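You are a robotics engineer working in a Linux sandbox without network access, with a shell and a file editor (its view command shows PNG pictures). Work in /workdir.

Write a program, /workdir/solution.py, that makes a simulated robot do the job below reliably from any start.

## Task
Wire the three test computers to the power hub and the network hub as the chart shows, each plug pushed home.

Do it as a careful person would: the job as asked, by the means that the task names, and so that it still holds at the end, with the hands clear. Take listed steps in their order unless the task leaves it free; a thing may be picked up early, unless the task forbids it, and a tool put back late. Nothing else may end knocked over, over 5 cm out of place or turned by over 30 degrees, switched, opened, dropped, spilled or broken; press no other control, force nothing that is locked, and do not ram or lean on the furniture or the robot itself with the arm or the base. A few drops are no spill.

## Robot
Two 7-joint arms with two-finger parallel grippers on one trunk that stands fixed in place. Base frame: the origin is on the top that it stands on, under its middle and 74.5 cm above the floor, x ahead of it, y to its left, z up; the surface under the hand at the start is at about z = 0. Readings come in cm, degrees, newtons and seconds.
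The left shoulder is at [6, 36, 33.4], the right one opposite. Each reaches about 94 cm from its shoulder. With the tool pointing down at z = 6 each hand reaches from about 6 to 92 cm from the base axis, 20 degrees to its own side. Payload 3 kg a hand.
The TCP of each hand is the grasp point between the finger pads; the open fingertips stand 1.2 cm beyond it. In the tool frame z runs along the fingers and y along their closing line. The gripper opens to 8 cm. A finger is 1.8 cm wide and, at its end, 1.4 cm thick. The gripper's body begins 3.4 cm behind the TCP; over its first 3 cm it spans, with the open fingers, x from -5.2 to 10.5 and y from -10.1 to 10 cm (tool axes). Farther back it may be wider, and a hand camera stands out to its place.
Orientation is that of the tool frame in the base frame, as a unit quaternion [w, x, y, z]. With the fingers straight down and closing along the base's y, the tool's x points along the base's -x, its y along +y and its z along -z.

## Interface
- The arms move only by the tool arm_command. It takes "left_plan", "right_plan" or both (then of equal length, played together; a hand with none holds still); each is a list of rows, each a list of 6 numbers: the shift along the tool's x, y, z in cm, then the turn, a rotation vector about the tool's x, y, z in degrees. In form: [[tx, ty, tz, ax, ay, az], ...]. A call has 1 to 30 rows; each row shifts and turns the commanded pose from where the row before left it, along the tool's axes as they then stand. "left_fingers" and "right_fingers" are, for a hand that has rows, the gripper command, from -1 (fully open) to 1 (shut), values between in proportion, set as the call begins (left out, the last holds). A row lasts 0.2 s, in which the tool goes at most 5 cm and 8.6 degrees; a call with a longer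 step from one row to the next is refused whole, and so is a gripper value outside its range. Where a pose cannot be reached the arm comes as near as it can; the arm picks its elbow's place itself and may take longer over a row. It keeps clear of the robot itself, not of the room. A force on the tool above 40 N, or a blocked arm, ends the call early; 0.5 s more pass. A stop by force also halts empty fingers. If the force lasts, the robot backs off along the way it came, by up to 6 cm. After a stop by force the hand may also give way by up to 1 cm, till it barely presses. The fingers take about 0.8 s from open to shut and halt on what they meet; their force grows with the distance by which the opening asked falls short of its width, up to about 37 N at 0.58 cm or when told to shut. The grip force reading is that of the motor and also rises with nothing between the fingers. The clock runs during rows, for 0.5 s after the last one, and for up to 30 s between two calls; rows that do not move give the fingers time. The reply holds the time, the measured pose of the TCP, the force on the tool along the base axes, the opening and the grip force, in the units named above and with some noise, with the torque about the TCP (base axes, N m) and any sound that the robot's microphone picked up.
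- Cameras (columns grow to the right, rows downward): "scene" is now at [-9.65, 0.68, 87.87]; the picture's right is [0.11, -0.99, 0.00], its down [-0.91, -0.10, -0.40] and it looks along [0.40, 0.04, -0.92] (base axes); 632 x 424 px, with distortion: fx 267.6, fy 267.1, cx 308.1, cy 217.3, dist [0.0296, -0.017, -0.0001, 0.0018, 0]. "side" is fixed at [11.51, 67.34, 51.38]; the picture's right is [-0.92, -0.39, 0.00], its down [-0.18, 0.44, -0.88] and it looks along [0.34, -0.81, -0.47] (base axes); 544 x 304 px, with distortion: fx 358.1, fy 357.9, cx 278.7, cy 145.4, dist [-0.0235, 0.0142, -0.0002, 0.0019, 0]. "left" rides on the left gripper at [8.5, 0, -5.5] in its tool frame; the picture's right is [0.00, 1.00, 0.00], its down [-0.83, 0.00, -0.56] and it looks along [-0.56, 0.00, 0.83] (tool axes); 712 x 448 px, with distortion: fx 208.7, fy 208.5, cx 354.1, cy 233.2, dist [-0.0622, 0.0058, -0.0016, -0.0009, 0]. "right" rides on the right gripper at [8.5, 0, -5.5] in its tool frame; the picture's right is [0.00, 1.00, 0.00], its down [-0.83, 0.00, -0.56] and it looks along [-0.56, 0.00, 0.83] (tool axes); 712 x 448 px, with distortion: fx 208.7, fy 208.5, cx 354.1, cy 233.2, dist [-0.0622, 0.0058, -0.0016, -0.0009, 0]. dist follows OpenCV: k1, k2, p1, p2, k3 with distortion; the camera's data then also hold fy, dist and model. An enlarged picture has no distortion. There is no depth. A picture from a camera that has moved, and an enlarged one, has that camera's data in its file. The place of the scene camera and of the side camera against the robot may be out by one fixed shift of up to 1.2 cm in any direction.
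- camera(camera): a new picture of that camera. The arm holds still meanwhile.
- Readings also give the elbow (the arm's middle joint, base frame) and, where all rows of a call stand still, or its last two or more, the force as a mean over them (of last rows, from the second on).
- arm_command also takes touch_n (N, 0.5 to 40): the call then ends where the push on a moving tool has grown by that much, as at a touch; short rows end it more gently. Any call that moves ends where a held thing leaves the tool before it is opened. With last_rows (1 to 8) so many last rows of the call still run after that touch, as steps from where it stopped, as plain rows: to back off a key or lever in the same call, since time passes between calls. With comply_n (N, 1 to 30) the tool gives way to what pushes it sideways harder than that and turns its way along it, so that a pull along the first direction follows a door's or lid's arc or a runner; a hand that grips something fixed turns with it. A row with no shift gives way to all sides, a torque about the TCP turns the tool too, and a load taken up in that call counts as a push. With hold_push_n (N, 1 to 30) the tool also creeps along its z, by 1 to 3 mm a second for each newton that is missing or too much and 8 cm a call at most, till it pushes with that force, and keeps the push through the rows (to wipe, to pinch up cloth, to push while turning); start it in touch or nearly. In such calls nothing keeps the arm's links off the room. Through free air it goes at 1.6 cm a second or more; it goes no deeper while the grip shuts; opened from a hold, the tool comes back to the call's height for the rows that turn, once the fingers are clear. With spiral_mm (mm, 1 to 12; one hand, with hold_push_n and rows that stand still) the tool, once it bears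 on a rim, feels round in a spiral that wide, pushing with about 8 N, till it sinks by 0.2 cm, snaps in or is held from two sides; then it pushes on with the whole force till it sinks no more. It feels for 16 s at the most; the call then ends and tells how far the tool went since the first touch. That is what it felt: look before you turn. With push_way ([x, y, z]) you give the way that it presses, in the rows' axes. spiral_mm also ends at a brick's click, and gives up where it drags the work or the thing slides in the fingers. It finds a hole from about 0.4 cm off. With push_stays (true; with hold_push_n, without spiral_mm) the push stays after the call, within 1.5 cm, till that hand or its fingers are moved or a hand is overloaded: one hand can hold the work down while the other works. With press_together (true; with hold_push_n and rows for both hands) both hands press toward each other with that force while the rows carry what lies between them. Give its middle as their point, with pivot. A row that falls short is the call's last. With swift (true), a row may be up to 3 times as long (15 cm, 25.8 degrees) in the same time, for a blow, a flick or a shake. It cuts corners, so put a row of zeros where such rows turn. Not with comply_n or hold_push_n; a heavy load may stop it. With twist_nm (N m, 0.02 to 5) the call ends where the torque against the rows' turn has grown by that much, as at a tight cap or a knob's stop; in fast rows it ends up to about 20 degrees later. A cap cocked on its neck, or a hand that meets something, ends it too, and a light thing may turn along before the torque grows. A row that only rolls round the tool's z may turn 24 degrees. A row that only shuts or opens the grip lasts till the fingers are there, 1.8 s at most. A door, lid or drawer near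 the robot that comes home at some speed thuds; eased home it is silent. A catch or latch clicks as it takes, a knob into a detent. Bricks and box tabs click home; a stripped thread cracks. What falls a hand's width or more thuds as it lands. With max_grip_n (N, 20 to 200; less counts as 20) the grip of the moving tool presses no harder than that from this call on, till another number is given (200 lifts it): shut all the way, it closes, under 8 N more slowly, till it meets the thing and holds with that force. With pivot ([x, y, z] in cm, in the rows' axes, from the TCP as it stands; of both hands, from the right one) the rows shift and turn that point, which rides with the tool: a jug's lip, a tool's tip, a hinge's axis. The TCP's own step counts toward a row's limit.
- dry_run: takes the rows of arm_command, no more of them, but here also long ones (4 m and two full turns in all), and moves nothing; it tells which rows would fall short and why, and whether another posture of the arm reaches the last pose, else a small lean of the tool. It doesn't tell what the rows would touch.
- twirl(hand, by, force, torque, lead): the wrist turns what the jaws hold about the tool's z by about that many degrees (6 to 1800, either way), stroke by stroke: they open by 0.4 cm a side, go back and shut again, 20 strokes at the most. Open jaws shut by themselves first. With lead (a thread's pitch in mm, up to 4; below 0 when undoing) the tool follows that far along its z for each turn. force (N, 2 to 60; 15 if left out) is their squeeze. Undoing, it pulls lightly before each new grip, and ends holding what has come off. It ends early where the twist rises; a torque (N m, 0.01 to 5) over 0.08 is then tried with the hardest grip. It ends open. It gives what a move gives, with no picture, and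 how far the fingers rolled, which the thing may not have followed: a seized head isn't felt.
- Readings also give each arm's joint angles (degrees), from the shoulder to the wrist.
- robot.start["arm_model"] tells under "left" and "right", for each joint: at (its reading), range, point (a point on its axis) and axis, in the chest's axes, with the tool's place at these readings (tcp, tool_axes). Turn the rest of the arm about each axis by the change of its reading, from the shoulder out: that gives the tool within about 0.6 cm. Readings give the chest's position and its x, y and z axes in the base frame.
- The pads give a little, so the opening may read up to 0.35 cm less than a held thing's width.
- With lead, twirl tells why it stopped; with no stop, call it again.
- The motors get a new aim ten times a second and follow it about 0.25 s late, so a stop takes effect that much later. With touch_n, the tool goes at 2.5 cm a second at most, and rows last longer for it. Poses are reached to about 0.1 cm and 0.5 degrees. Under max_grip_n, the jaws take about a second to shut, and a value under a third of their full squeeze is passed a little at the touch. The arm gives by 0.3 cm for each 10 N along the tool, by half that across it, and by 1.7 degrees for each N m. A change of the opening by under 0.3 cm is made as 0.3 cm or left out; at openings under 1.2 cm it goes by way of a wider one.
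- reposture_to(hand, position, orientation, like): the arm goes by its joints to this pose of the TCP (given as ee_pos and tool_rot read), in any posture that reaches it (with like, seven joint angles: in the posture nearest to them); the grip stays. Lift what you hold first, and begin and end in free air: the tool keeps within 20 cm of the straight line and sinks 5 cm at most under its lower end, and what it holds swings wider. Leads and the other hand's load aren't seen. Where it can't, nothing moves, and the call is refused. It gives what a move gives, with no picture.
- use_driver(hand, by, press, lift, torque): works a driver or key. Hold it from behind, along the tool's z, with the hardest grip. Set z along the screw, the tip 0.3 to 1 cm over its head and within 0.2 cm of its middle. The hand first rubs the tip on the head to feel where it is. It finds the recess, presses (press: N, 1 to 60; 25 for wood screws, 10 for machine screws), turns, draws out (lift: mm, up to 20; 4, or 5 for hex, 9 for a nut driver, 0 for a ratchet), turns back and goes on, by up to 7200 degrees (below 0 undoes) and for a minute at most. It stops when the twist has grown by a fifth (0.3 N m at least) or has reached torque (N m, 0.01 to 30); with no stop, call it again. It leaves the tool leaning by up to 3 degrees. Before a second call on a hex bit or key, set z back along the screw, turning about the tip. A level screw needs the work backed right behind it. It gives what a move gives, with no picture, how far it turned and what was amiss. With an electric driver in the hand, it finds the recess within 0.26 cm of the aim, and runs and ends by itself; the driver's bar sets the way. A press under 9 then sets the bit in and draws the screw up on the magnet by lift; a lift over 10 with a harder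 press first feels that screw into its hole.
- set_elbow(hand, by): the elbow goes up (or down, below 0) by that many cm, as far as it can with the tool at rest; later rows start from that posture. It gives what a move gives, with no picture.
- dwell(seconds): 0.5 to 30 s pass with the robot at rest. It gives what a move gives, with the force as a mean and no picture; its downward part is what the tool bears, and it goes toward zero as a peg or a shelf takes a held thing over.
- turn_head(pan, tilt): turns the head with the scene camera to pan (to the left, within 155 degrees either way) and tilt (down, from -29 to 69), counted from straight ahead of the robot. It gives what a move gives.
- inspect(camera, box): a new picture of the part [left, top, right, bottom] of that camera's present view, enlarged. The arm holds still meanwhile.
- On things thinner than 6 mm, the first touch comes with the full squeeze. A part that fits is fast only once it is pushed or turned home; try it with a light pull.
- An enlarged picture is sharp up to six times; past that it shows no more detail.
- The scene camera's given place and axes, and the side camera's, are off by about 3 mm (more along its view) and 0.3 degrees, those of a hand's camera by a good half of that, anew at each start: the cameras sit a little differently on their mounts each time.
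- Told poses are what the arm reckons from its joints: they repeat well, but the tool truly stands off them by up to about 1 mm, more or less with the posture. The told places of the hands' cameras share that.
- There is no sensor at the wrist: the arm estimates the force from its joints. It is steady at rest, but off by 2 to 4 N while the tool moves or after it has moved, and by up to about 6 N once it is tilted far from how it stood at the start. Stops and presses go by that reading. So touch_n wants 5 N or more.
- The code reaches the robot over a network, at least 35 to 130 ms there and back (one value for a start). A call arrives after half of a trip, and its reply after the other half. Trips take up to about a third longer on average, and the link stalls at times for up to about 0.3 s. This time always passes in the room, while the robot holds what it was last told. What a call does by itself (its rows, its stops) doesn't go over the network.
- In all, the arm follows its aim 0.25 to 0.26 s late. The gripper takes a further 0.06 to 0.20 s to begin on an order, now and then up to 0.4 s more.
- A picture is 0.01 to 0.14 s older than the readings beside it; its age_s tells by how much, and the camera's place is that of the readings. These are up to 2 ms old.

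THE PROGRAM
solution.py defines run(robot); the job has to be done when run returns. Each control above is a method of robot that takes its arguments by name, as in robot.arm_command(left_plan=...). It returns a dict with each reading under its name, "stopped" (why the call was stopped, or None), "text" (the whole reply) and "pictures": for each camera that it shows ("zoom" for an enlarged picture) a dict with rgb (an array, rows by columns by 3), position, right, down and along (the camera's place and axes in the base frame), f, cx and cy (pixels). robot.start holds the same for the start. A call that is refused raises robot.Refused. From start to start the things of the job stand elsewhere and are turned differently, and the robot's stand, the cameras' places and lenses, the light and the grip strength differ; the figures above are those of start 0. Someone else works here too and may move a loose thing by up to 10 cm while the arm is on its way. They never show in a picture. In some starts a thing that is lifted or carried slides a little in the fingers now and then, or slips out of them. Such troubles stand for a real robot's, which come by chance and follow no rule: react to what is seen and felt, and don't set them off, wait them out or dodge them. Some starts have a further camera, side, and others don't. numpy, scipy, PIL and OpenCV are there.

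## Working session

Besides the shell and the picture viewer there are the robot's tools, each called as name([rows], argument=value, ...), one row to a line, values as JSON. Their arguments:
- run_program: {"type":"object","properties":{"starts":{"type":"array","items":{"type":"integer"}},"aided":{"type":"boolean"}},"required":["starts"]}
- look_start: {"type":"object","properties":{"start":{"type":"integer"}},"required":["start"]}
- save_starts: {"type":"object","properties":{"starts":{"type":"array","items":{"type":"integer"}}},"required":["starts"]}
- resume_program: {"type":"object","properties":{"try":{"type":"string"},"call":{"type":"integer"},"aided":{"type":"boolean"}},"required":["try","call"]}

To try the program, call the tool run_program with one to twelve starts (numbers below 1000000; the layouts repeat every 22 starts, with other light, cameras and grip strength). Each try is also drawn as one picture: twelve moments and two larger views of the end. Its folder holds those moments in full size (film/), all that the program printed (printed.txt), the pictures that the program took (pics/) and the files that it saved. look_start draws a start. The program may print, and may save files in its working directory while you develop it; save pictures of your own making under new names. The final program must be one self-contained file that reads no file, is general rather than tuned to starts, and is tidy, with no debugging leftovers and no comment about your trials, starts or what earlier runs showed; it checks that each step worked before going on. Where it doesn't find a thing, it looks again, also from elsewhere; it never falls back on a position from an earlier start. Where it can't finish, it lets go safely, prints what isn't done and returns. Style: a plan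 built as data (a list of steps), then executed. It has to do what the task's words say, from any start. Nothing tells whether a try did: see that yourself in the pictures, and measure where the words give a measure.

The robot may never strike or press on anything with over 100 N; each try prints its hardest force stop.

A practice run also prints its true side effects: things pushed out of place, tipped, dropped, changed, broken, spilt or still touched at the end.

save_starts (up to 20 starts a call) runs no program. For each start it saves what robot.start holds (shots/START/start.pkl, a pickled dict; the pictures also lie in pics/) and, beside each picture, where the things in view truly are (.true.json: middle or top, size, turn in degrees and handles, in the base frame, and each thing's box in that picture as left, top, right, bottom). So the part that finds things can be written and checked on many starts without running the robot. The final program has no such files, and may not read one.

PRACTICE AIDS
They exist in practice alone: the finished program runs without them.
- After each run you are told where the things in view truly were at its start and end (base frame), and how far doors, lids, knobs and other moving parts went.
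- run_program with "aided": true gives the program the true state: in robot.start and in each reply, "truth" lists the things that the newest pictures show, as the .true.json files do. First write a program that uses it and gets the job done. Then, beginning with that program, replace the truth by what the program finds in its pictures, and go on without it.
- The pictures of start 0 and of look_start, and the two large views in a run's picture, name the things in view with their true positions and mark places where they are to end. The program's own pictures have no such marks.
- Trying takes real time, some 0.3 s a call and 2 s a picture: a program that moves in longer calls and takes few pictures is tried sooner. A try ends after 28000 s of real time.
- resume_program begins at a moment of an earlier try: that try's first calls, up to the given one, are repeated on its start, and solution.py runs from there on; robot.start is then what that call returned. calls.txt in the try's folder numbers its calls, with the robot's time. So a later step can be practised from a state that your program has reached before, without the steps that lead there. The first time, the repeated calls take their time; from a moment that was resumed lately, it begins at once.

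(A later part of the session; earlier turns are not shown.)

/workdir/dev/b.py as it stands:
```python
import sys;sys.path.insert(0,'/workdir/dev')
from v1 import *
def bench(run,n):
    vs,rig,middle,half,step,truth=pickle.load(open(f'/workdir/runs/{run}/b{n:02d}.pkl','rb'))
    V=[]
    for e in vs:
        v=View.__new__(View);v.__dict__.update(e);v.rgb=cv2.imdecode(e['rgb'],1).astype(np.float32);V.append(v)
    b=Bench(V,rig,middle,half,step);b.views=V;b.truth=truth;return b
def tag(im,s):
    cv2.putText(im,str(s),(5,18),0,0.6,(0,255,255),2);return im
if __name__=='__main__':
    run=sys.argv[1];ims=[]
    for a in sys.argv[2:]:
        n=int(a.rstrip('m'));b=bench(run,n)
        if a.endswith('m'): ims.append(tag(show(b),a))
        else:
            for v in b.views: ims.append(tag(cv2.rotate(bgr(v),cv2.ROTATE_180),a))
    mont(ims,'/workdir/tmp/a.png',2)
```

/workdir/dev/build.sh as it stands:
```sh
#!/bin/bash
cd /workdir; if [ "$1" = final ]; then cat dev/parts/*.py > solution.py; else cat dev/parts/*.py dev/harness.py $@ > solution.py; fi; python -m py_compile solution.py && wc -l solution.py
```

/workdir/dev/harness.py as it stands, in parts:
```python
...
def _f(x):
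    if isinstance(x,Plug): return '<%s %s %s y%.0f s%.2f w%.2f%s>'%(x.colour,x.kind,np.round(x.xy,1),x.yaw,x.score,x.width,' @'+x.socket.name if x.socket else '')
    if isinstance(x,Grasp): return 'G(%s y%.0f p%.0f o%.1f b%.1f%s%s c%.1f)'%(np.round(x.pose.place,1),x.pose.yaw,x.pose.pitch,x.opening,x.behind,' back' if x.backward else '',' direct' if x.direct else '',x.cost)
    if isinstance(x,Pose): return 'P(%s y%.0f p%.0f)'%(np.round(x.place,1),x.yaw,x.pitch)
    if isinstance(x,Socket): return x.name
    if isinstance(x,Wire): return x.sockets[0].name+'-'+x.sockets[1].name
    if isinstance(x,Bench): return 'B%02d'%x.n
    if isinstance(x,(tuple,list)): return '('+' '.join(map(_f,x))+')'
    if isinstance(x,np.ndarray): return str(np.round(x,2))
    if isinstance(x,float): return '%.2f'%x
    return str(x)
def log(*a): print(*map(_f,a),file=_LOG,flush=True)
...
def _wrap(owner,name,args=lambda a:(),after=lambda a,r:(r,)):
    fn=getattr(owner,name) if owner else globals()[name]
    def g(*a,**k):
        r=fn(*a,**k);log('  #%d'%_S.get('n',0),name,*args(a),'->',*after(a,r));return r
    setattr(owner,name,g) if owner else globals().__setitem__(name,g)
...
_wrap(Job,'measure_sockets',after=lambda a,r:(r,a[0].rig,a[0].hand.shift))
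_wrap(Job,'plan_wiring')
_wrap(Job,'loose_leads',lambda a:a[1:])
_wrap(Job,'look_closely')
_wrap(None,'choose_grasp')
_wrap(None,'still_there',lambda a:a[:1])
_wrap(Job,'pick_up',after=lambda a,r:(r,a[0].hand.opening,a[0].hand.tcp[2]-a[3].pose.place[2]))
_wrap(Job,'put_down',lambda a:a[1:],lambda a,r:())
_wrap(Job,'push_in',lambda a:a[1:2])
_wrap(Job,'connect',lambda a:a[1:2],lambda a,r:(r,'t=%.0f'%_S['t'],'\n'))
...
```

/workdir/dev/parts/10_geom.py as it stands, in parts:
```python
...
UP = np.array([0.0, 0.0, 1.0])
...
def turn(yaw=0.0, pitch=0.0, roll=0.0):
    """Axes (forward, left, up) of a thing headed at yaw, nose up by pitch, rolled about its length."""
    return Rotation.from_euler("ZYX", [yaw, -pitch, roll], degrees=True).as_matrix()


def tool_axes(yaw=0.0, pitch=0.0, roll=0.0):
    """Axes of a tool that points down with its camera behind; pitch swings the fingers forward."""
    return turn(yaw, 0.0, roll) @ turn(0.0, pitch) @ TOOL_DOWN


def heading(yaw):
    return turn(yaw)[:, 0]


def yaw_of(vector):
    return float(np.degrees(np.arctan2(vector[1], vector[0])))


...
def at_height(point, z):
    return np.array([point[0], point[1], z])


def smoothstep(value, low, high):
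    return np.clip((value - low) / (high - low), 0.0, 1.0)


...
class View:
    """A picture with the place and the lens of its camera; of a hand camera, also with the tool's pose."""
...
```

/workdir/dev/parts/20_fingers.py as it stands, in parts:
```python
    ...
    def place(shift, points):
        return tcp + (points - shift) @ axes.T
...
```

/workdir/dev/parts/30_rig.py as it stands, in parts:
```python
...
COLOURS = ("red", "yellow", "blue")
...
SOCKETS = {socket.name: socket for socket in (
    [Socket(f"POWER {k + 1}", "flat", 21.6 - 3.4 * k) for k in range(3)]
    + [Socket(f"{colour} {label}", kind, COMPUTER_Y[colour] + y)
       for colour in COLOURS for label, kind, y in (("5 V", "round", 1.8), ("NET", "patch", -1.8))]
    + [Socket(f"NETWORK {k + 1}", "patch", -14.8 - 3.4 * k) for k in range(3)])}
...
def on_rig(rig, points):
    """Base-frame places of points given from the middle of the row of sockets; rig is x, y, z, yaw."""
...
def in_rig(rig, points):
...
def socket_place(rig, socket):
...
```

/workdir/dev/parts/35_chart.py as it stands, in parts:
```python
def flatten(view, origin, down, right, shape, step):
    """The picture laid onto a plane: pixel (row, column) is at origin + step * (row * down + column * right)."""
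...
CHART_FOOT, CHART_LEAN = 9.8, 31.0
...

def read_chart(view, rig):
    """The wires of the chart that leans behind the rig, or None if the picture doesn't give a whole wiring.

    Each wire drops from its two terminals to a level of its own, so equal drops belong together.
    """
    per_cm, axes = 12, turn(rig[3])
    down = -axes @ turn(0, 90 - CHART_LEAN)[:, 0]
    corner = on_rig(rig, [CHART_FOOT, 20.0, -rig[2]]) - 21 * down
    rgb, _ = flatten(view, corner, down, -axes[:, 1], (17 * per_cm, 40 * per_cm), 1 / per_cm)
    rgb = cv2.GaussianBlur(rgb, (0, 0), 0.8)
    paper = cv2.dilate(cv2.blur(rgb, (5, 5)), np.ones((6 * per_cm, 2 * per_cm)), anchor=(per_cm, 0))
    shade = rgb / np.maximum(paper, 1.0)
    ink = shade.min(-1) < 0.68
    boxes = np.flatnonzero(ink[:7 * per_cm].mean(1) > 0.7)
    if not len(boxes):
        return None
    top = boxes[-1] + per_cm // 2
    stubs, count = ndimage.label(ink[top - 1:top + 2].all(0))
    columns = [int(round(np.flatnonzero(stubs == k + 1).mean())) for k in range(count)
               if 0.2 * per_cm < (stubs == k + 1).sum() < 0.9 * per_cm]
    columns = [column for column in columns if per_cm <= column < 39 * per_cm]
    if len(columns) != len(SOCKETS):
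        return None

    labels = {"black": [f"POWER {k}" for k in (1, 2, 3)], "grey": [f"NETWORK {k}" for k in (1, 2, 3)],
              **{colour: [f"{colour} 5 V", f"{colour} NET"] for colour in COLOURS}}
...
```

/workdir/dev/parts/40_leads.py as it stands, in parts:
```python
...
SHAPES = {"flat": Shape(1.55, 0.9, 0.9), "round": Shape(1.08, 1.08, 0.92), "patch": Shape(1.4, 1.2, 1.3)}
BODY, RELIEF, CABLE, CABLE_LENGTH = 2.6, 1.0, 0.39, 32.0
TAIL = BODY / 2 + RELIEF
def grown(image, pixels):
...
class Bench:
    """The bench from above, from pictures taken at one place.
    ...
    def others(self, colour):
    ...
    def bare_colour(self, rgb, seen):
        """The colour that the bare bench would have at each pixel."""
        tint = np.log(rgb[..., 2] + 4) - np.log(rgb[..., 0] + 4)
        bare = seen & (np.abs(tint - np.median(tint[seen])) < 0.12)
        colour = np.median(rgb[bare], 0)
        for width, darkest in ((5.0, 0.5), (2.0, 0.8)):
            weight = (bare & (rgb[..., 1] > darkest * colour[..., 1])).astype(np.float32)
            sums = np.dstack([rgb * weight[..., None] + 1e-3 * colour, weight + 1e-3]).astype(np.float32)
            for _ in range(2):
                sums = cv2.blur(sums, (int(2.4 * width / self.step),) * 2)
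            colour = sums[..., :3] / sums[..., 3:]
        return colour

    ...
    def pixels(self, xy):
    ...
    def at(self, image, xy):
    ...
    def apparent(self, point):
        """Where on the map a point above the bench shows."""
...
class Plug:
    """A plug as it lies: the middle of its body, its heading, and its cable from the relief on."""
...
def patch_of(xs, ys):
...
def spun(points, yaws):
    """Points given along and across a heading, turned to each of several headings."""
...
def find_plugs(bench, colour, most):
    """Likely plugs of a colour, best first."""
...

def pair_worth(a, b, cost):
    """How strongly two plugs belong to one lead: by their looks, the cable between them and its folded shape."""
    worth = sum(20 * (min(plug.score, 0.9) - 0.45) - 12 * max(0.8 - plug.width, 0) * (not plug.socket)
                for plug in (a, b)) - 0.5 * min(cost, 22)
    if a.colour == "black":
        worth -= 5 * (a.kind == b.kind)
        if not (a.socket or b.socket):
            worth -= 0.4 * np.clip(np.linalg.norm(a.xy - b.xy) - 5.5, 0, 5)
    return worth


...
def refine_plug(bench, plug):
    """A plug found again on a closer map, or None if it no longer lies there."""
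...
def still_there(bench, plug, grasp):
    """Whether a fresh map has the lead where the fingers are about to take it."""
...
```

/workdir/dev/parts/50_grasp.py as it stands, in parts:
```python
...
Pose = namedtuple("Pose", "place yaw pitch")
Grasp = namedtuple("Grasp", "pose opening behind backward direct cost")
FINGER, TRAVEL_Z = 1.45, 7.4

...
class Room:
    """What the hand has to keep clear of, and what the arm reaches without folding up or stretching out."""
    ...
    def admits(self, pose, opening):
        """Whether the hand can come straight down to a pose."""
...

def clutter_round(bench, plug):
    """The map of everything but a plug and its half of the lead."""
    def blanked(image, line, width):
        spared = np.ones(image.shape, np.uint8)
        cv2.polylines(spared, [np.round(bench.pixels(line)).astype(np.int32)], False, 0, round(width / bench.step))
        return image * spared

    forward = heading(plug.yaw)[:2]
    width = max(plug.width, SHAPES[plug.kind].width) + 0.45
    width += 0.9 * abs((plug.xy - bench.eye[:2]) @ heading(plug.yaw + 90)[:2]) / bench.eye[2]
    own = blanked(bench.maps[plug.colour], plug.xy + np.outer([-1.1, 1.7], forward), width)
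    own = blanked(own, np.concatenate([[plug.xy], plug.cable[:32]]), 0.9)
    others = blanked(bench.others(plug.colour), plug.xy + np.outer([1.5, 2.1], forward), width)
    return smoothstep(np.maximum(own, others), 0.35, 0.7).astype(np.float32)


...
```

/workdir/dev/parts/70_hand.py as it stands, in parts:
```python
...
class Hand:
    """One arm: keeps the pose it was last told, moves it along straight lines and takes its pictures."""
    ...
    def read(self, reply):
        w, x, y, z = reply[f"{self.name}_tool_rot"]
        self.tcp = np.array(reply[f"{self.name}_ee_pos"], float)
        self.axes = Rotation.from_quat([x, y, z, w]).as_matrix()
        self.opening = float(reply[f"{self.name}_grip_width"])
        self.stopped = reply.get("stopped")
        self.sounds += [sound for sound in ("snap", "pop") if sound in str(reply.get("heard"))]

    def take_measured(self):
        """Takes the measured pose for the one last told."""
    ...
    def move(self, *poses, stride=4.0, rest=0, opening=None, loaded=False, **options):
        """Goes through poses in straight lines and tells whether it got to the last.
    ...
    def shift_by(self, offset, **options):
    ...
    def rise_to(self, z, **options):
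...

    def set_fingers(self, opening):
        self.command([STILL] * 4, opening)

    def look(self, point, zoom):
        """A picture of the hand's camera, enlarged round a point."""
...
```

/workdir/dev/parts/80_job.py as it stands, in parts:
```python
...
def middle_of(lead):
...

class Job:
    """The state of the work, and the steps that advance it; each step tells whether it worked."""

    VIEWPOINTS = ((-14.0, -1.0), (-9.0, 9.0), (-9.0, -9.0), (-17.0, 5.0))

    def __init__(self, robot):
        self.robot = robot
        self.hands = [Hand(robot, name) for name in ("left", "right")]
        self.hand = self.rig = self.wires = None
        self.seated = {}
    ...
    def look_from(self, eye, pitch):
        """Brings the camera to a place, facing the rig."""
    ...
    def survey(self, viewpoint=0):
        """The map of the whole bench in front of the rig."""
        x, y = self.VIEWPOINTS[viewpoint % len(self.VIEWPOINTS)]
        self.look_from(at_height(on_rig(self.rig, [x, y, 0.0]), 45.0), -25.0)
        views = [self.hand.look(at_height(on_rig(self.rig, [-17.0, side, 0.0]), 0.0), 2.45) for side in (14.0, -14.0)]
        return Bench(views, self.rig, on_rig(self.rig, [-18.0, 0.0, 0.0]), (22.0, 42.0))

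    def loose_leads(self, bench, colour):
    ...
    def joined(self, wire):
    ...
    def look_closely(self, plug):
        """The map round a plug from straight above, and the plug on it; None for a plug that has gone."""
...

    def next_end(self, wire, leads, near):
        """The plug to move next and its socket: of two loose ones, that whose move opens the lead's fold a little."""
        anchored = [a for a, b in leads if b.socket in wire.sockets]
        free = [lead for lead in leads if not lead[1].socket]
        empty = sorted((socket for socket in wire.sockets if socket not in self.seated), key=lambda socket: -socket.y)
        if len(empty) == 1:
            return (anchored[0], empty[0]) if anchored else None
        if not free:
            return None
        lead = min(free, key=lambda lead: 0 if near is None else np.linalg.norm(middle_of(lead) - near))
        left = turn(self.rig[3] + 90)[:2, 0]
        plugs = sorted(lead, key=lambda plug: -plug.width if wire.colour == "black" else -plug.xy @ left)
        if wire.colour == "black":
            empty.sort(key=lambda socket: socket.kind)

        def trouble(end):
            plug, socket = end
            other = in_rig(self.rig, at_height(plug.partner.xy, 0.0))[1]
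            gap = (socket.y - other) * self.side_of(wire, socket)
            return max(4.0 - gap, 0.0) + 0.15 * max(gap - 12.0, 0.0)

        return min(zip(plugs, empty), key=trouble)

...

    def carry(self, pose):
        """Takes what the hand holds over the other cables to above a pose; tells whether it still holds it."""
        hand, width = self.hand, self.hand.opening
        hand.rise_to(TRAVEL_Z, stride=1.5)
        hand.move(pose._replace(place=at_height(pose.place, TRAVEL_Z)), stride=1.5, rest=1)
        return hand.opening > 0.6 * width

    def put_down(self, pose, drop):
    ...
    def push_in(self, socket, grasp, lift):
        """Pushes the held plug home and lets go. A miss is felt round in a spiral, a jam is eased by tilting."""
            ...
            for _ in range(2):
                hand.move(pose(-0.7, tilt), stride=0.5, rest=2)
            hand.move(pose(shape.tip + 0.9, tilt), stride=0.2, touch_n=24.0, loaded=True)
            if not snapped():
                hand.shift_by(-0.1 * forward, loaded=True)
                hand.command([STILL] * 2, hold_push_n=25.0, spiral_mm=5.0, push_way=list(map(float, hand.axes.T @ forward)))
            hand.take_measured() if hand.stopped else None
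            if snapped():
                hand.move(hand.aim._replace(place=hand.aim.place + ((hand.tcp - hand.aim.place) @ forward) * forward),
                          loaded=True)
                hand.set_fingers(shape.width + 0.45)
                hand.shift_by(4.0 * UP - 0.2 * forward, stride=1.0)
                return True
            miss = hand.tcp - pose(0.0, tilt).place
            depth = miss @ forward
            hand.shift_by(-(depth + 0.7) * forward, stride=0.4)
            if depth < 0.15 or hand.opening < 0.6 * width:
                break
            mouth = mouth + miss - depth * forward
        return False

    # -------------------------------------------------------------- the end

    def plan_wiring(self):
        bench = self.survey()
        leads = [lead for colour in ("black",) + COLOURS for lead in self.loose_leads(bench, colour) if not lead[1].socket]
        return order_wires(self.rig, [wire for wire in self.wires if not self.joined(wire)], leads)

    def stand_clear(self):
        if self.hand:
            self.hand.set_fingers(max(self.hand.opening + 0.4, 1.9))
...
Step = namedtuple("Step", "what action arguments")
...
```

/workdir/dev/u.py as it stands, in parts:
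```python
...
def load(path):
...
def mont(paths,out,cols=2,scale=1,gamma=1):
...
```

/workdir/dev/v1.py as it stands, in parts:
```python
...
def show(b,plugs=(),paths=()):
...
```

View /workdir/tmp/a.png

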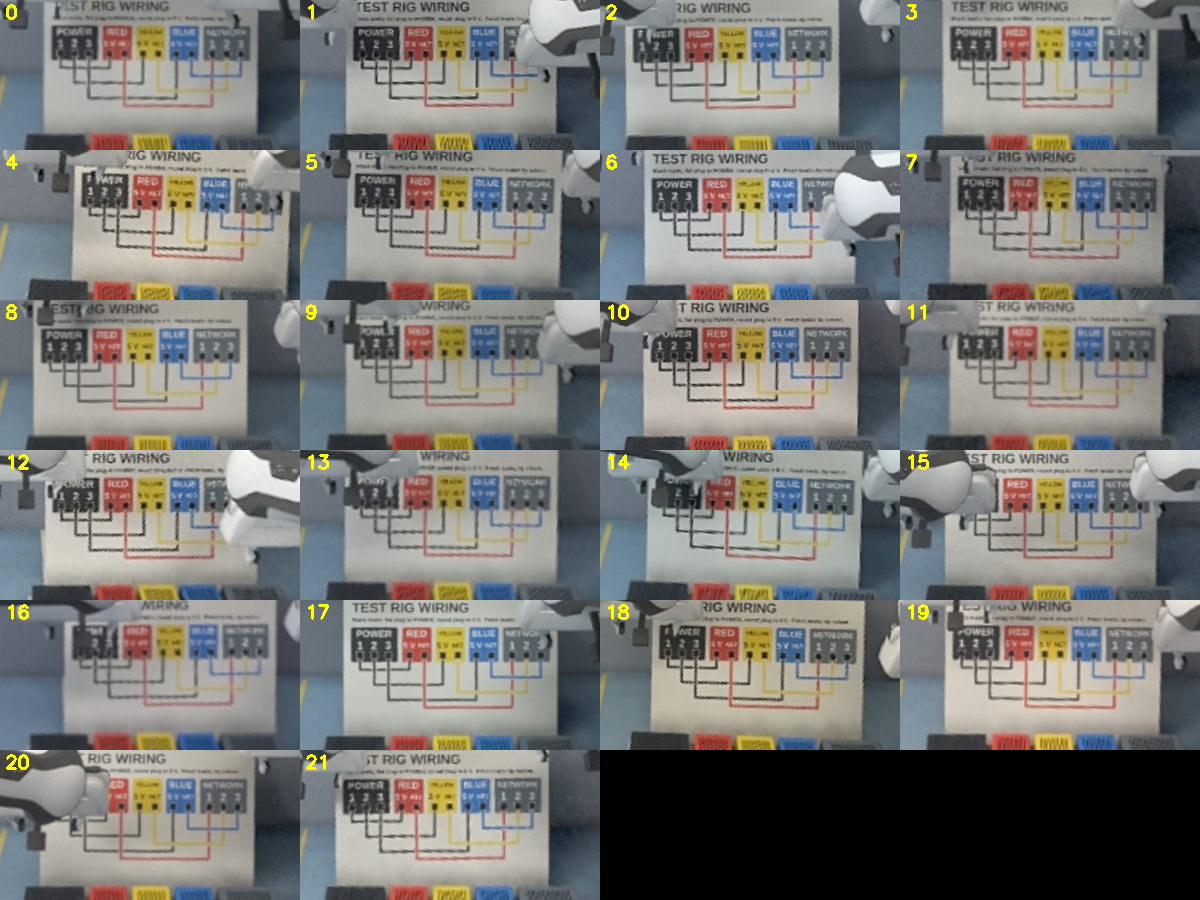

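```bash
cd /workdir && python - <<'EOF'
import re
p='dev/parts/35_chart.py';s=open(p).read()
old=s[s.index('def read_chart(view, rig):'):s.index('    rgb, _ = flatten(view, corner, down')]
new='''def read_chart(view, rig):
    """The wires of the chart that leans somewhere behind the rig, or None if the picture doesn't give them all."""
    for side, yaw in sorted(itertools.product(np.arange(-9.0, 9.1, 1.5), repeat=2), key=np.linalg.norm):
        wires = read_chart_at(view, at_height(on_rig(rig, [CHART_FOOT, side, 0.0]), 0.0), rig[3] + yaw)
        if wires:
            return wires
    return None


def read_chart_at(view, foot, yaw):
    """The wires of a chart with the middle of its foot at a place, or None if they don't make a whole wiring.

    Each wire drops from its two terminals to a level of its own, so equal drops belong together.
    """
    per_cm, axes = 12, turn(yaw)
    down = -axes @ turn(0, 90 - CHART_LEAN)[:, 0]
    corner = foot + 20 * axes[:, 1] - 22 * down
'''
s=s.replace(old,new)
s=s.replace("(17 * per_cm, 40 * per_cm)","(18 * per_cm, 40 * per_cm)").replace("ink[:7 * per_cm]","ink[:8 * per_cm]")
open(p,'w').write(s)
EOF
cat > tmp/c.py <<'EOF'
import sys;sys.path.insert(0,'/workdir/dev')
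from b import *
rig=np.array([40.43,-6.97,4.16,0.05]);ims=[]
for n in (17,19,22,24):
    v=View(load(f'runs/012_start2/pics/{n:03d}_zoom'),[0.22,-0.03,0.11]);t=time.time()
    w=read_chart(v,rig);print(n,w and [(x.colour,x.sockets[0].name,x.sockets[1].name) for x in w],time.time()-t)
EOF
python tmp/c.py; python dev/b.py 012_start0 82 95 76 92
```

```text
17 [('black', 'POWER 1', 'red 5 V'), ('blue', 'blue NET', 'NETWORK 3'), ('black', 'POWER 2', 'yellow 5 V'), ('yellow', 'yellow NET', 'NETWORK 2'), ('black', 'POWER 3', 'blue 5 V'), ('red', 'red NET', 'NETWORK 1')] 0.2622671127319336
19 None 3.0990843772888184
22 [('black', 'POWER 1', 'red 5 V'), ('blue', 'blue NET', 'NETWORK 3'), ('black', 'POWER 2', 'yellow 5 V'), ('yellow', 'yellow NET', 'NETWORK 2'), ('black', 'POWER 3', 'blue 5 V'), ('red', 'red NET', 'NETWORK 1')] 0.23555660247802734
24 [('black', 'POWER 1', 'red 5 V'), ('blue', 'blue NET', 'NETWORK 3'), ('black', 'POWER 2', 'yellow 5 V'), ('yellow', 'yellow NET', 'NETWORK 2'), ('black', 'POWER 3', 'blue 5 V'), ('red', 'red NET', 'NETWORK 1')] 0.3899672031402588
```

View /workdir/tmp/a.png

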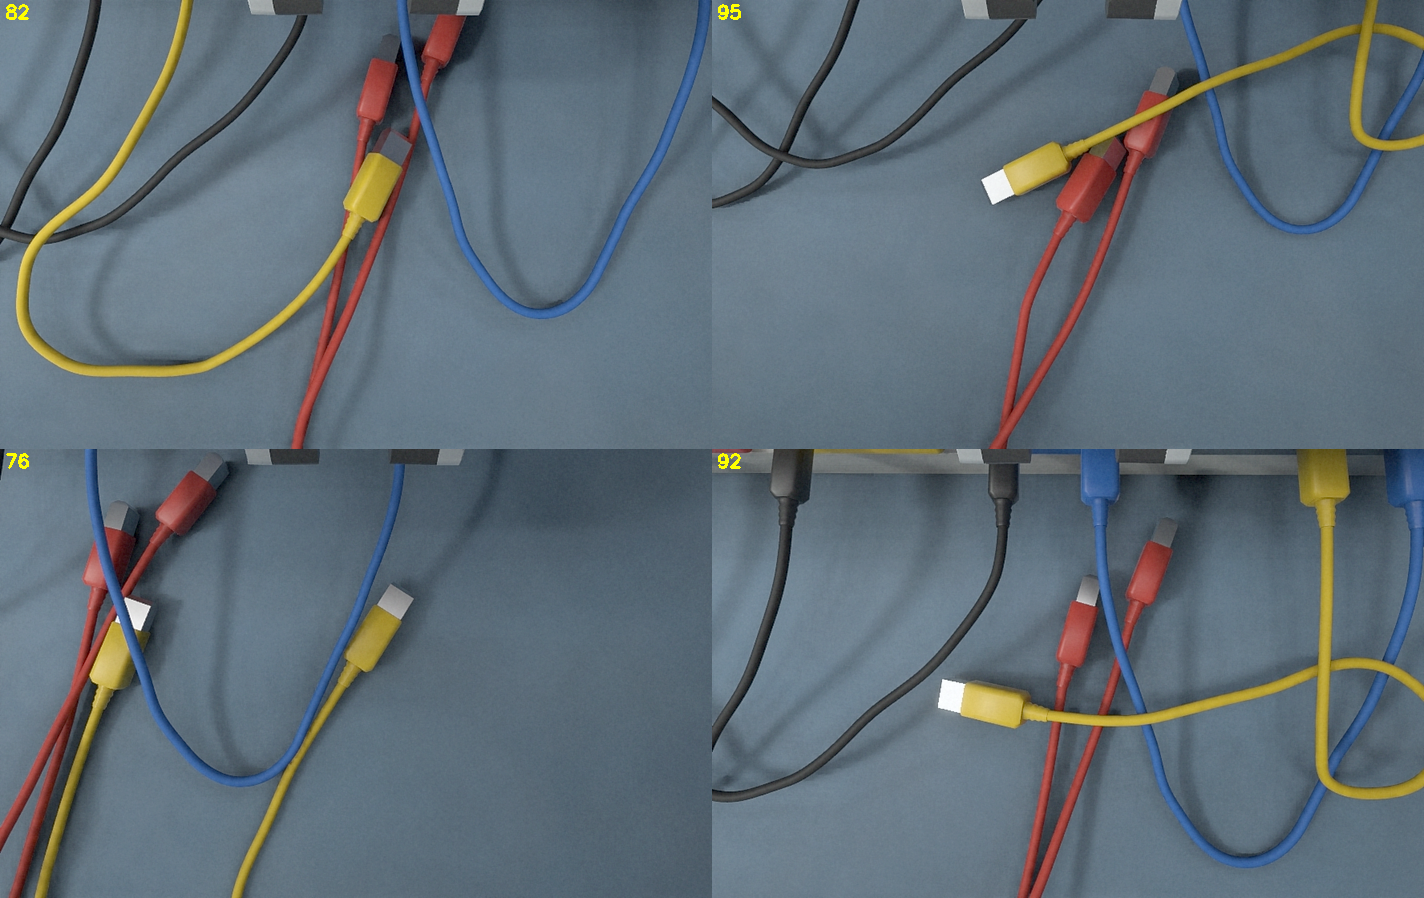

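```bash
cd /workdir && python - <<'EOF'
p='dev/parts/50_grasp.py';s=open(p).read()
s=s[:s.index('def clutter_round(bench, plug):')]
s=s.replace('''Grasp = namedtuple("Grasp", "pose opening behind backward direct cost")
FINGER, TRAVEL_Z = 1.45, 7.4''','''Grasp = namedtuple("Grasp", "pose opening behind backward direct cost entry leave")
FINGER, TRAVEL_Z, SWEEP_LIFT = 1.45, 7.4, 1.22''')
s+='''class Clutter:
    """All that lies round a plug and its half of the lead: rigid is the other plugs, soft is the cables."""

    def __init__(self, bench, plug):
        self.bench = bench
        forward = heading(plug.yaw)[:2]
        width = max(plug.width, SHAPES[plug.kind].width) + 0.45
        width += 0.9 * abs((plug.xy - bench.eye[:2]) @ heading(plug.yaw + 90)[:2]) / bench.eye[2]
        own = np.maximum(self.stroke(plug.xy + np.outer([-1.1, 1.7], forward), width),
                         self.stroke(np.concatenate([[plug.xy], plug.cable[:32]]), 0.9))
        tip = self.stroke(plug.xy + np.outer([1.5, 2.1], forward), width)
        lying = np.maximum(bench.maps[plug.colour] * (1 - own), bench.others(plug.colour) * (1 - tip))
        self.rigid = np.zeros_like(own)
        for colour in bench.maps:
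            for other in find_plugs(bench, colour, 8):
                if other.score > 0.55 and other.width > 0.8 and np.linalg.norm(other.xy - plug.xy) > 0.9:
                    self.rigid = np.maximum(self.rigid, self.outline(other))
        self.soft = (smoothstep(lying, 0.35, 0.7) * (1 - self.rigid)).astype(np.float32)

    def stroke(self, line, width):
        image = np.zeros(self.bench.seen.shape, np.float32)
        corners = np.round(self.bench.pixels(line)).astype(np.int32)
        return cv2.polylines(image, [corners], False, 1.0, round(width / self.bench.step))

    def outline(self, plug):
        shape = SHAPES[plug.kind]
        front, half = BODY / 2 + shape.tip, shape.width / 2
        corners = np.array([[front, half], [front, -half], [-1.3, -half], [-1.9, 0.0], [-1.3, half]])
        corners = np.round(self.bench.pixels(plug.xy + spun(corners, np.array(plug.yaw)))).astype(np.int32)
        return cv2.fillPoly(np.zeros(self.bench.seen.shape, np.float32), [corners], 1.0)

    def area(self, image, xy, yaw, xs, ys):
        """How many square cm of a map lie in a pair of strips, one on each side of a heading."""
        across = np.linspace(*ys, max(int((ys[1] - ys[0]) / 0.15), 2))
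        grid = patch_of(np.linspace(*xs, int((xs[1] - xs[0]) / 0.2)), np.concatenate([across, -across]))
        share = self.bench.at(image, np.asarray(xy)[..., None, :] + spun(grid, np.array(yaw))).mean(-1)
        return 2 * (xs[1] - xs[0]) * (ys[1] - ys[0]) * share

    def hindrance(self, xy, yaw, opening):
        """How much is in the way of fingers that come down either side of a point."""
        inner, outer = opening / 2, opening / 2 + FINGER
        strips = ((self.rigid, 25.0, (0.0, outer + 0.15)), (self.rigid, 1.0, (outer, outer + 0.6)),
                  (self.soft, 1.8, (0.0, inner)), (self.soft, 0.7, (inner, outer + 0.1)))
        return sum(weight * self.area(image, xy, yaw, (-1.15, 1.0), ys) for image, weight, ys in strips)


def finger_pose(xy, yaw, pitch):
    """The pose with the fingertips just off the bench and their pads either side of a point."""
    lean = np.radians(pitch)
    return Pose(at_height(xy, 0.12 + 1.2 * np.cos(lean) + 0.87 * abs(np.sin(lean)))
                - (0.15 + 0.95 * np.tan(lean)) * heading(yaw), yaw, pitch)


def choose_entry(clutter, room, xy, pose, opening):
    """Where shut fingers come down beside the cables that cross a point, to sweep them aside; None if none do."""
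    if clutter.area(clutter.soft, xy, pose.yaw, (-1.4, 1.2), (0.0, opening / 2 + 0.6)) < 0.04:
        return None
    offsets = patch_of(*[np.arange(-4.5, 4.6, 0.3)] * 2)
    shifts = spun(offsets, np.array(pose.yaw))
    costs = (4 * clutter.area(clutter.soft, xy + shifts, pose.yaw, (-1.25, 1.1), (0.0, FINGER + 0.15))
             + 0.15 * np.linalg.norm(offsets, axis=1) + 0.15 * np.maximum(-offsets[:, 0], 0))
    entries = (pose._replace(place=pose.place + [*shift, SWEEP_LIFT]) for shift in shifts[np.argsort(costs)])
    return next((entry for entry in entries if room.admits(entry, 0.0)), None)


def choose_leave(clutter, room, plug, pose, opening):
    """The low pose to which a plug is drawn back, out from under cables, before it is lifted; None if it lies open."""
    if clutter.area(clutter.soft, plug.xy, plug.yaw, (-1.4, 3.0), (0.0, 1.6)) < 0.04:
        return None
    leave = pose._replace(place=pose.place - 3.0 * heading(plug.yaw) + 0.5 * UP)
    return leave if room.admits(leave, opening) else None


def choose_grasp(bench, room, plug, failures=()):
    """The best way to take a plug: by its body, ready to push in, or else anywhere that lets it be moved."""
    clutter = Clutter(bench, plug)
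    spots = [(0.0, plug.xy, plug.yaw, max(plug.width, SHAPES[plug.kind].width), 24.0)]
    spots += [(TAIL + 0.5 * k, plug.cable[k], yaw_of(plug.cable[k - 2] - plug.cable[k + 2]), CABLE, 45.0)
              for k in range(2, min(26, len(plug.cable) - 2), 2)]
    options = []
    for behind, xy, yaw, width, most in spots:
        unsure = 8 * (1 - bench.at(bench.maps[plug.colour], xy + patch_of(*[[-0.1, 0, 0.1]] * 2)).max()) * (behind > 0)
        unsure += 2.5 * sum(np.linalg.norm(xy - failure) < 1.2 for failure in failures)
        for skew, play in itertools.product(np.linspace(-most, most, 7), (0.85, 0.55)):
            opening = width / np.cos(np.radians(skew)) + 1.8 * abs(np.tan(np.radians(skew))) + play
            trouble = (unsure + (skew / most) ** 2 + 2 * (0.85 - play)
                       + (1 + 2 * (behind > 0)) * clutter.hindrance(xy, yaw + skew, opening))
            for half_turns, pitch in itertools.product((-2, -1, 0, 1, 2), (4, 12, 20, -4, -12, -21, -30)):
                backward = half_turns % 2 == 1
                direct = behind == 0 and not backward and pitch > -5
                cost = trouble + 0.015 * abs(pitch - 6) + backward + (0 if direct else 3.5 + 0.2 * behind)
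                options.append((cost, xy, yaw + skew + 180 * half_turns, pitch, opening, behind, backward, direct))
    for cost, xy, yaw, pitch, opening, *kind in sorted(options, key=lambda option: option[0]):
        pose = finger_pose(xy, yaw, pitch)
        if -150 < yaw < 250 and room.admits(pose, opening):
            return Grasp(pose, opening, *kind, float(cost), choose_entry(clutter, room, xy, pose, opening),
                         choose_leave(clutter, room, plug, pose, opening))
    return None


def choose_rest(bench, room, plug, grasp, side, failures):
    """The pose at which to let go so that a plug lies free, facing the rig, on that side of its other end."""
    rig, clutter = bench.rig, Clutter(bench, plug)
    here, other = (in_rig(rig, at_height(end.xy, 0.0))[:2] for end in (plug, plug.partner))
    spots = patch_of(np.arange(-19.0, -6.9, 1.0), np.arange(-31.0, 29.1, 1.0))
    xy = rig[:2] + spots @ turn(rig[3])[:2, :2].T
    gap = side * (spots[:, 1] - other[1])
    trail = (-2.0 - max(grasp.behind, 3), -2.0)
    stretch = np.linalg.norm(spots - other + [TAIL - grasp.behind, 0.0], axis=1) + grasp.behind
    costs = (2.5 * clutter.area(clutter.rigid, xy, rig[3], (-2.5, 3.5), (0.0, 3.6))
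             + 0.6 * clutter.area(clutter.soft, xy, rig[3], (-2.0, 3.0), (0.0, 2.8))
             + clutter.area(clutter.rigid + 0.3 * clutter.soft, xy, rig[3], trail, (0.0, 2.2))
             + 0.1 * np.linalg.norm(spots - here, axis=1) + 0.15 * np.abs(spots[:, 0] + 10)
             + 0.5 * np.maximum(5 - gap, 0) + 0.15 * np.maximum(gap - 10, 0) + 5.0 * np.maximum(stretch - 23, 0)
             + sum(3.0 * (np.linalg.norm(xy - place, axis=1) < 2.5) for place in failures))
    yaws = sorted((rig[3] + 180 * k for k in range(-2, 3) if k % 2 == grasp.backward),
                  key=lambda yaw: abs(yaw - grasp.pose.yaw))[:2]
    for spot in xy[np.argsort(costs)]:
        for yaw in yaws:
            pose = finger_pose(spot - grasp.behind * heading(rig[3])[:2], yaw, grasp.pose.pitch)
            if room.admits(pose, 2.5) and room.admits(finger_pose(spot, rig[3], 4), 2.5):
                return pose
    return None
'''
open(p,'w').write(s)

p='dev/parts/70_hand.py';s=open(p).read()
s=s.replace('''        self.stopped = reply.get("stopped")
''','''        self.joints = reply[f"{self.name}_joint angles"]
        self.stopped = reply.get("stopped")
''')
s=s.replace('''    def set_fingers(self, opening):''','''    def straighten(self):
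        """Brings the elbow back over the line from the shoulder to the hand, from which it creeps away."""
        if abs(self.joints[2]) > 12:
            bearing = yaw_of(self.tcp - 20.7 * self.axes[:, 2] - self.shoulder)
            like = [bearing, self.joints[1], 0.0, self.joints[3], 0.0, self.joints[5], bearing - self.aim.yaw]
            x, y, z, w = map(float, Rotation.from_matrix(self.aim_axes).as_quat())
            self.read(self.robot.reposture_to(hand=self.name, position=self.aim.place.tolist(),
                                              orientation=[w, x, y, z], like=list(map(float, like))))
            self.take_measured()

    def set_fingers(self, opening):''')
open(p,'w').write(s)

p='dev/parts/80_job.py';s=open(p).read()
s=s.replace('''        self.look_from(at_height(on_rig(self.rig, [x, y, 0.0]), 45.0), -25.0)
''','''        self.look_from(at_height(on_rig(self.rig, [x, y, 0.0]), 45.0), -25.0)
        self.hand.straighten()
''')
a=s.index('    def next_end(self');b=s.index('    def carry(self, pose)')
s=s[:a]+'''    def loose_ends(self, wire, leads, near):
        """The plugs that could go in next, each with its socket and the trouble that its move means, least first.

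        The move should open the fold of the lead a little, and not cross the other end.
        """
        anchored = [a for a, b in leads if b.socket in wire.sockets]
        free = [lead for lead in leads if not lead[1].socket]
        empty = sorted((socket for socket in wire.sockets if socket not in self.seated), key=lambda socket: -socket.y)
        if len(empty) == 1 or not free:
            return [End(plug, empty[0], 0.0) for plug in anchored]
        lead = min(free, key=lambda lead: 0 if near is None else np.linalg.norm(middle_of(lead) - near))
        left = turn(self.rig[3] + 90)[:2, 0]
        plugs = sorted(lead, key=lambda plug: -plug.width if wire.colour == "black" else -plug.xy @ left)
        if wire.colour == "black":
            empty.sort(key=lambda socket: socket.kind)
        ends = []
        for plug, socket in zip(plugs, empty):
            gap = (socket.y - in_rig(self.rig, at_height(plug.partner.xy, 0.0))[1]) * self.side_of(wire, socket)
            ends.append(End(plug, socket, 0.4 * max(4.0 - gap, 0.0) + 0.06 * max(gap - 12.0, 0.0)))
        return sorted(ends, key=lambda end: end.trouble)

    @staticmethod
    def side_of(wire, socket):
        return np.sign(2 * socket.y - sum(end.y for end in wire.sockets))

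    def choose_end(self, ends, failures):
        """Looks closely at the ends that may be the best to take; returns that end, as seen closely, and its grasp."""
        best, least = None, np.inf
        for end in ends:
            if end.trouble + 1.5 < least:
                close, plug = self.look_closely(end.plug)
                grasp = plug and choose_grasp(close, self.room, plug, failures)
                if grasp and end.trouble + grasp.cost < least:
                    best, least = (end, plug, grasp), end.trouble + grasp.cost
        return best

    def connect(self, wire, near):
        """Plugs in both ends of a wire, moving a plug to a better place first where it lies badly."""
        failures, misses = [], 0
        for _ in range(10):
            if self.joined(wire) or misses > len(self.VIEWPOINTS):
                break
            self.check_after_pop()
            bench = self.survey(misses)
            choice = self.choose_end(self.loose_ends(wire, self.loose_leads(bench, wire.colour), near), failures)
            if not choice:
                misses += 1
                continue
            end, plug, grasp = choice
            near = middle_of((plug, plug.partner))
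            if not self.pick_up(plug, grasp, failures):
                continue
            lift = self.hand.tcp[2] - grasp.pose.place[2]
            fits = [socket for socket in sorted(wire.sockets, key=lambda socket: socket != end.socket)
                    if socket not in self.seated and grasp.direct
                    and abs(self.hand.opening + 0.07 - SHAPES[socket.kind].width) < 0.09]
            if grasp.leave:
                self.hand.move(grasp.leave, stride=0.6, touch_n=9.0)
            if fits and self.push_in(fits[0], grasp, lift):
                self.seated[fits[0]] = wire.colour
            else:
                failures += [] if grasp.direct else [plug.xy]
                rest = choose_rest(bench, self.room, end.plug, grasp, self.side_of(wire, end.socket), failures)
                self.put_down(rest or grasp.pose, 2.0 if grasp.direct and not fits else 0.0)
        return self.joined(wire)

    def pick_up(self, plug, grasp, failures):
        """Takes hold as planned, and tells whether something of the right thickness is in the fingers."""
        hand, pose = self.hand, grasp.pose
        hand.rise_to(TRAVEL_Z)
        hand.move(pose._replace(place=at_height(pose.place, TRAVEL_Z + 1)), opening=grasp.opening, rest=1)
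        spot = at_height(pose.place, 0.5)
        if not still_there(Bench([hand.look(spot, 3.0)], self.rig, spot, (6.0, 6.0), 0.05), plug, grasp):
            return False
        if grasp.entry:
            hand.move(grasp.entry._replace(place=at_height(grasp.entry.place, TRAVEL_Z)), opening=0.0, rest=3)
            if hand.move(grasp.entry, stride=0.5, touch_n=9.0):
                hand.move(pose._replace(place=pose.place + SWEEP_LIFT * UP), stride=0.4, touch_n=9.0)
            hand.set_fingers(grasp.opening)
        else:
            hand.move(pose._replace(place=pose.place + 3.8 * UP), stride=1.0)
        if not hand.stopped:
            hand.move(pose._replace(place=pose.place - 0.05 * (grasp.behind > 0) * UP), stride=0.3, touch_n=9.0)
        if np.linalg.norm(hand.tcp - pose.place) < 0.45:
            hand.set_fingers(0.0)
            widest = CABLE if grasp.behind else SHAPES["patch" if plug.colour != "black" else "flat"].width
            if (0.12 if grasp.behind else 0.7) < hand.opening < widest + 0.04:
                return True
            hand.set_fingers(grasp.opening)
        failures.append(pose.place[:2])
        hand.rise_to(TRAVEL_Z, stride=1.0)
        return False

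'''+s[b:]
s=s.replace('''class Job:
''','''End = namedtuple("End", "plug socket trouble")


class Job:
''')
s=s.replace('''    # -------------------------------------------------------------- the end
''','''    # -------------------------------------------------------------- checking

    def press_home(self, socket):
        """Feels for the plug in a socket and presses it home; tells whether it is there."""
        hand, shape, forward = self.hand, SHAPES[socket.kind], heading(self.rig[3])
        pose = finger_pose((socket_place(self.rig, socket) - (BODY / 2 + 0.3) * forward)[:2], self.rig[3], 6.0)
        pose = pose._replace(place=pose.place + (self.rig[2] - shape.height / 2) * UP)
        hand.rise_to(TRAVEL_Z + 1)
        hand.move(pose._replace(place=at_height(pose.place, TRAVEL_Z + 1)), opening=shape.width + 0.5, rest=2)
        hand.move(pose, stride=0.3, touch_n=9.0)
        hand.set_fingers(0.0)
        present = hand.opening > 0.7
        if present:
            hand.shift_by(1.4 * forward, stride=0.2, touch_n=20.0, loaded=True)
        self.let_go(shape)
        return present

    def check_after_pop(self):
        """Finds out which plugs have come out, if any were heard to."""
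        pops = self.hand.sounds.count("pop")
        if pops:
            self.hand.sounds.clear()
            self.check_seats(pops)

    def check_seats(self, pops=0):
        """Feels for the plugs that don't show in their sockets; if fewer are missing than popped, for all."""
        bench, count = self.survey(), len(self.seated)
        for socket in sorted(self.seated, key=lambda socket: shows_seated(bench, socket, self.seated[socket])):
            doubtful = shows_seated(bench, socket, self.seated[socket]) < 0.75 or count - len(self.seated) < pops
            if doubtful and not self.press_home(socket):
                del self.seated[socket]

    # -------------------------------------------------------------- the end
''')
s=s.replace('''                hand.move(hand.aim._replace(place=hand.aim.place + ((hand.tcp - hand.aim.place) @ forward) * forward),
                          loaded=True)
                hand.set_fingers(shape.width + 0.45)
                hand.shift_by(4.0 * UP - 0.2 * forward, stride=1.0)
                return True''','''                self.let_go(shape)
                return True''')
s=s.replace('''    # -------------------------------------------------------------- checking
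''','''    def let_go(self, shape):
        """Eases the push on a plug in its socket, opens just enough and rises."""
        hand, forward = self.hand, heading(self.rig[3])
        hand.shift_by(((hand.tcp - hand.aim.place) @ forward) * forward, loaded=True)
        hand.set_fingers(shape.width + 0.45)
        hand.shift_by(4.0 * UP - 0.2 * forward, stride=1.0)

    # -------------------------------------------------------------- checking
''')
s=s.replace('''    def plan_wiring(self):
        bench = self.survey()''','''    def plan_wiring(self):
        self.check_after_pop()
        self.check_seats()
        if all(map(self.joined, self.wires)):
            return []
        bench = self.survey()''')
a=s.index('    for _ in range(2):\n        plan =')
s=s[:a]+'''    for _ in range(4):
        plan = [Step(f"join {wire.sockets[0].name} to {wire.sockets[1].name}", job.connect, (wire, near))
                for wire, near in job.plan_wiring()]
        if not plan:
            break
        for step in plan:
            step.action(*step.arguments)
    job.stand_clear()
    undone = [f"Not done: {a.name} to {b.name}." for _, (a, b) in job.wires if not {a, b} <= set(job.seated)]
    print("\\n".join(undone) or "All six leads are in as the chart shows.")
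'''
open(p,'w').write(s)

p='dev/parts/40_leads.py';s=open(p).read()
s=s.replace('''def pair_worth(a, b, cost):''','''def shows_seated(bench, socket, colour):
    """How much of the relief and the first bit of cable of a plug in a socket shows on a map, from 0 to 1."""
    line = [bench.apparent(on_rig(bench.rig, [-back, socket.y, 0.0])) for back in np.linspace(2.8, 5.0, 12)]
    return float(bench.at(grown(bench.maps[colour], 0.2 / bench.step), np.array(line)).mean())


def pair_worth(a, b, cost):''')
open(p,'w').write(s)

p='dev/harness.py';s=open(p).read()
s=s.replace("""' direct' if x.direct else '',x.cost)""","""' direct' if x.direct else '',x.cost)+(' in'+str(np.round((x.entry.place-x.pose.place)[:2],1)) if x.entry else '')+(' leave' if x.leave else '')""")
s=s.replace("a[0].hand.tcp[2]-a[3].pose.place[2]","a[0].hand.tcp[2]-a[2].pose.place[2]")
s=s.replace("_wrap(Job,'plan_wiring')","""_wrap(Job,'plan_wiring')
_wrap(Job,'press_home',lambda a:a[1:])
_wrap(Job,'check_seats',lambda a:a[1:],lambda a,r:(len(a[0].seated),))
_st=Hand.straighten
def _st2(s):
    q=s.joints;_st(s)
    if q is not s.joints: log('      straighten',np.round(q),np.round(s.joints))
Hand.straighten=_st2""")
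open(p,'w').write(s)
EOF
dev/build.sh
cat > tmp/c.py <<'EOF'
import sys;sys.path.insert(0,'/workdir/dev')
from b import *
ims=[]
seated={SOCKETS[n]:c for n,c in (('NETWORK 1','red'),('yellow 5 V','black'),('POWER 2','black'))}
for n,col,xy,yaw in ((12,'red',(34,-16.9),24),(15,'red',(34.6,-16.9),13),(70,'yellow',(33.9,-27.4),1),(64,'black',(34.1,18.6),45),(55,'black',(31.9,8.4),6),(76,'yellow',(29.7,-27.6),-33)):
    b=bench('012_start0',n);p=refine_plug(b,Plug(col,np.array(xy),yaw));t=time.time()
    room=Room(b.rig,np.array([6,-36,33.4]),seated)
    g=choose_grasp(b,room,p);print(n,g,round(time.time()-t,2))
    c=Clutter(b,p);im=show(b)//2;im[c.rigid>0.5]=(255,0,255);im[c.soft>0.5]=(0,255,0)
    for pose,o,colr in ((g.pose,g.opening,(255,255,255)),(g.entry,0,(255,255,0))):
        if pose:
            for sd in (-1,1):
                pts=pose.place+np.array([[-.9,sd*o/2,1.2],[.9,sd*o/2,1.2],[.9,sd*(o/2+1.45),1.2],[-.9,sd*(o/2+1.45),1.2]])@tool_axes(pose.yaw,pose.pitch).T
                cv2.polylines(im,[b.pixels(pts[:,:2]).astype(np.int32)],True,colr,1)
    ims.append(tag(im[60:380,110:450].copy(),n))
mont(ims,'tmp/a.png',3)
for n in (51,69,90):
    b=bench('012_start0',n);print(n,{k:round(max(shows_seated(b,s,c) for c in (['black'] if s.kind!='patch' else COLOURS)),2) for k,s in SOCKETS.items()})
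EOF
python tmp/c.py
```

```text
1376 solution.py
12 Grasp(pose=Pose(place=array([ 30.947, -18.254,   1.378]), yaw=np.float64(23.773744143718343), pitch=-4), opening=np.float64(1.24), behind=3.3, backward=False, direct=False, cost=4.3100000000000005, entry=None, leave=None) 0.14
15 Grasp(pose=Pose(place=array([ 31.306, -17.611,   1.378]), yaw=np.float64(13.501932229908027), pitch=-4), opening=np.float64(1.24), behind=3.3, backward=False, direct=False, cost=4.3100000000000005, entry=None, leave=None) 0.14
70 Grasp(pose=Pose(place=array([ 27.856, -27.684,   1.552]), yaw=np.float64(1.6329724275687778), pitch=-21), opening=np.float64(1.24), behind=6.3, backward=False, direct=False, cost=7.6718968722763226, entry=Pose(place=array([ 28.19 , -28.875,   2.772]), yaw=np.float64(1.6329724275687778), pitch=-21), leave=None) 0.18
64 Grasp(pose=Pose(place=array([33.81 , 18.499,  1.475]), yaw=np.float64(20.893474139608458), pitch=12), opening=np.float64(3.4024344672278777), behind=0.0, backward=False, direct=True, cost=1.09, entry=None, leave=None) 0.18
55 Grasp(pose=Pose(place=array([31.669,  8.36 ,  1.378]), yaw=np.float64(5.85613016162992), pitch=4), opening=np.float64(2.4), behind=0.0, backward=False, direct=True, cost=1.326530005093664, entry=Pose(place=array([32.029,  7.793,  2.598]), yaw=np.float64(5.85613016162992), pitch=4), leave=Pose(place=array([28.685,  8.054,  1.878]), yaw=np.float64(5.85613016162992), pitch=4)) 0.15
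76 Grasp(pose=Pose(place=array([ 29.888, -27.616,   1.552]), yaw=np.float64(-17.546263290255354), pitch=-21), opening=np.float64(2.8675319152732883), behind=0.0, backward=False, direct=False, cost=5.971620275848664, entry=Pose(place=array([ 29.526, -28.761,   2.772]), yaw=np.float64(-17.546263290255354), pitch=-21), leave=None) 0.13
51 {'POWER 1': 0.0, 'POWER 2': 1.0, 'POWER 3': 0.0, 'red 5 V': 0.0, 'red NET': 0.0, 'yellow 5 V': 1.0, 'yellow NET': 0.0, 'blue 5 V': 0.0, 'blue NET': 0.0, 'NETWORK 1': 1.0, 'NETWORK 2': 0.0, 'NETWORK 3': 1.0}
69 {'POWER 1': 1.0, 'POWER 2': 0.51, 'POWER 3': 1.0, 'red 5 V': 1.0, 'red NET': 0.0, 'yellow 5 V': 1.0, 'yellow NET': 0.0, 'blue 5 V': 0.99, 'blue NET': 1.0, 'NETWORK 1': 1.0, 'NETWORK 2': 0.0, 'NETWORK 3': 1.0}
90 {'POWER 1': 1.0, 'POWER 2': 0.42, 'POWER 3': 0.97, 'red 5 V': 1.0, 'red NET': 0.0, 'yellow 5 V': 1.0, 'yellow NET': 0.0, 'blue 5 V': 1.0, 'blue NET': 1.0, 'NETWORK 1': 0.0, 'NETWORK 2': 1.0, 'NETWORK 3': 1.0}
```

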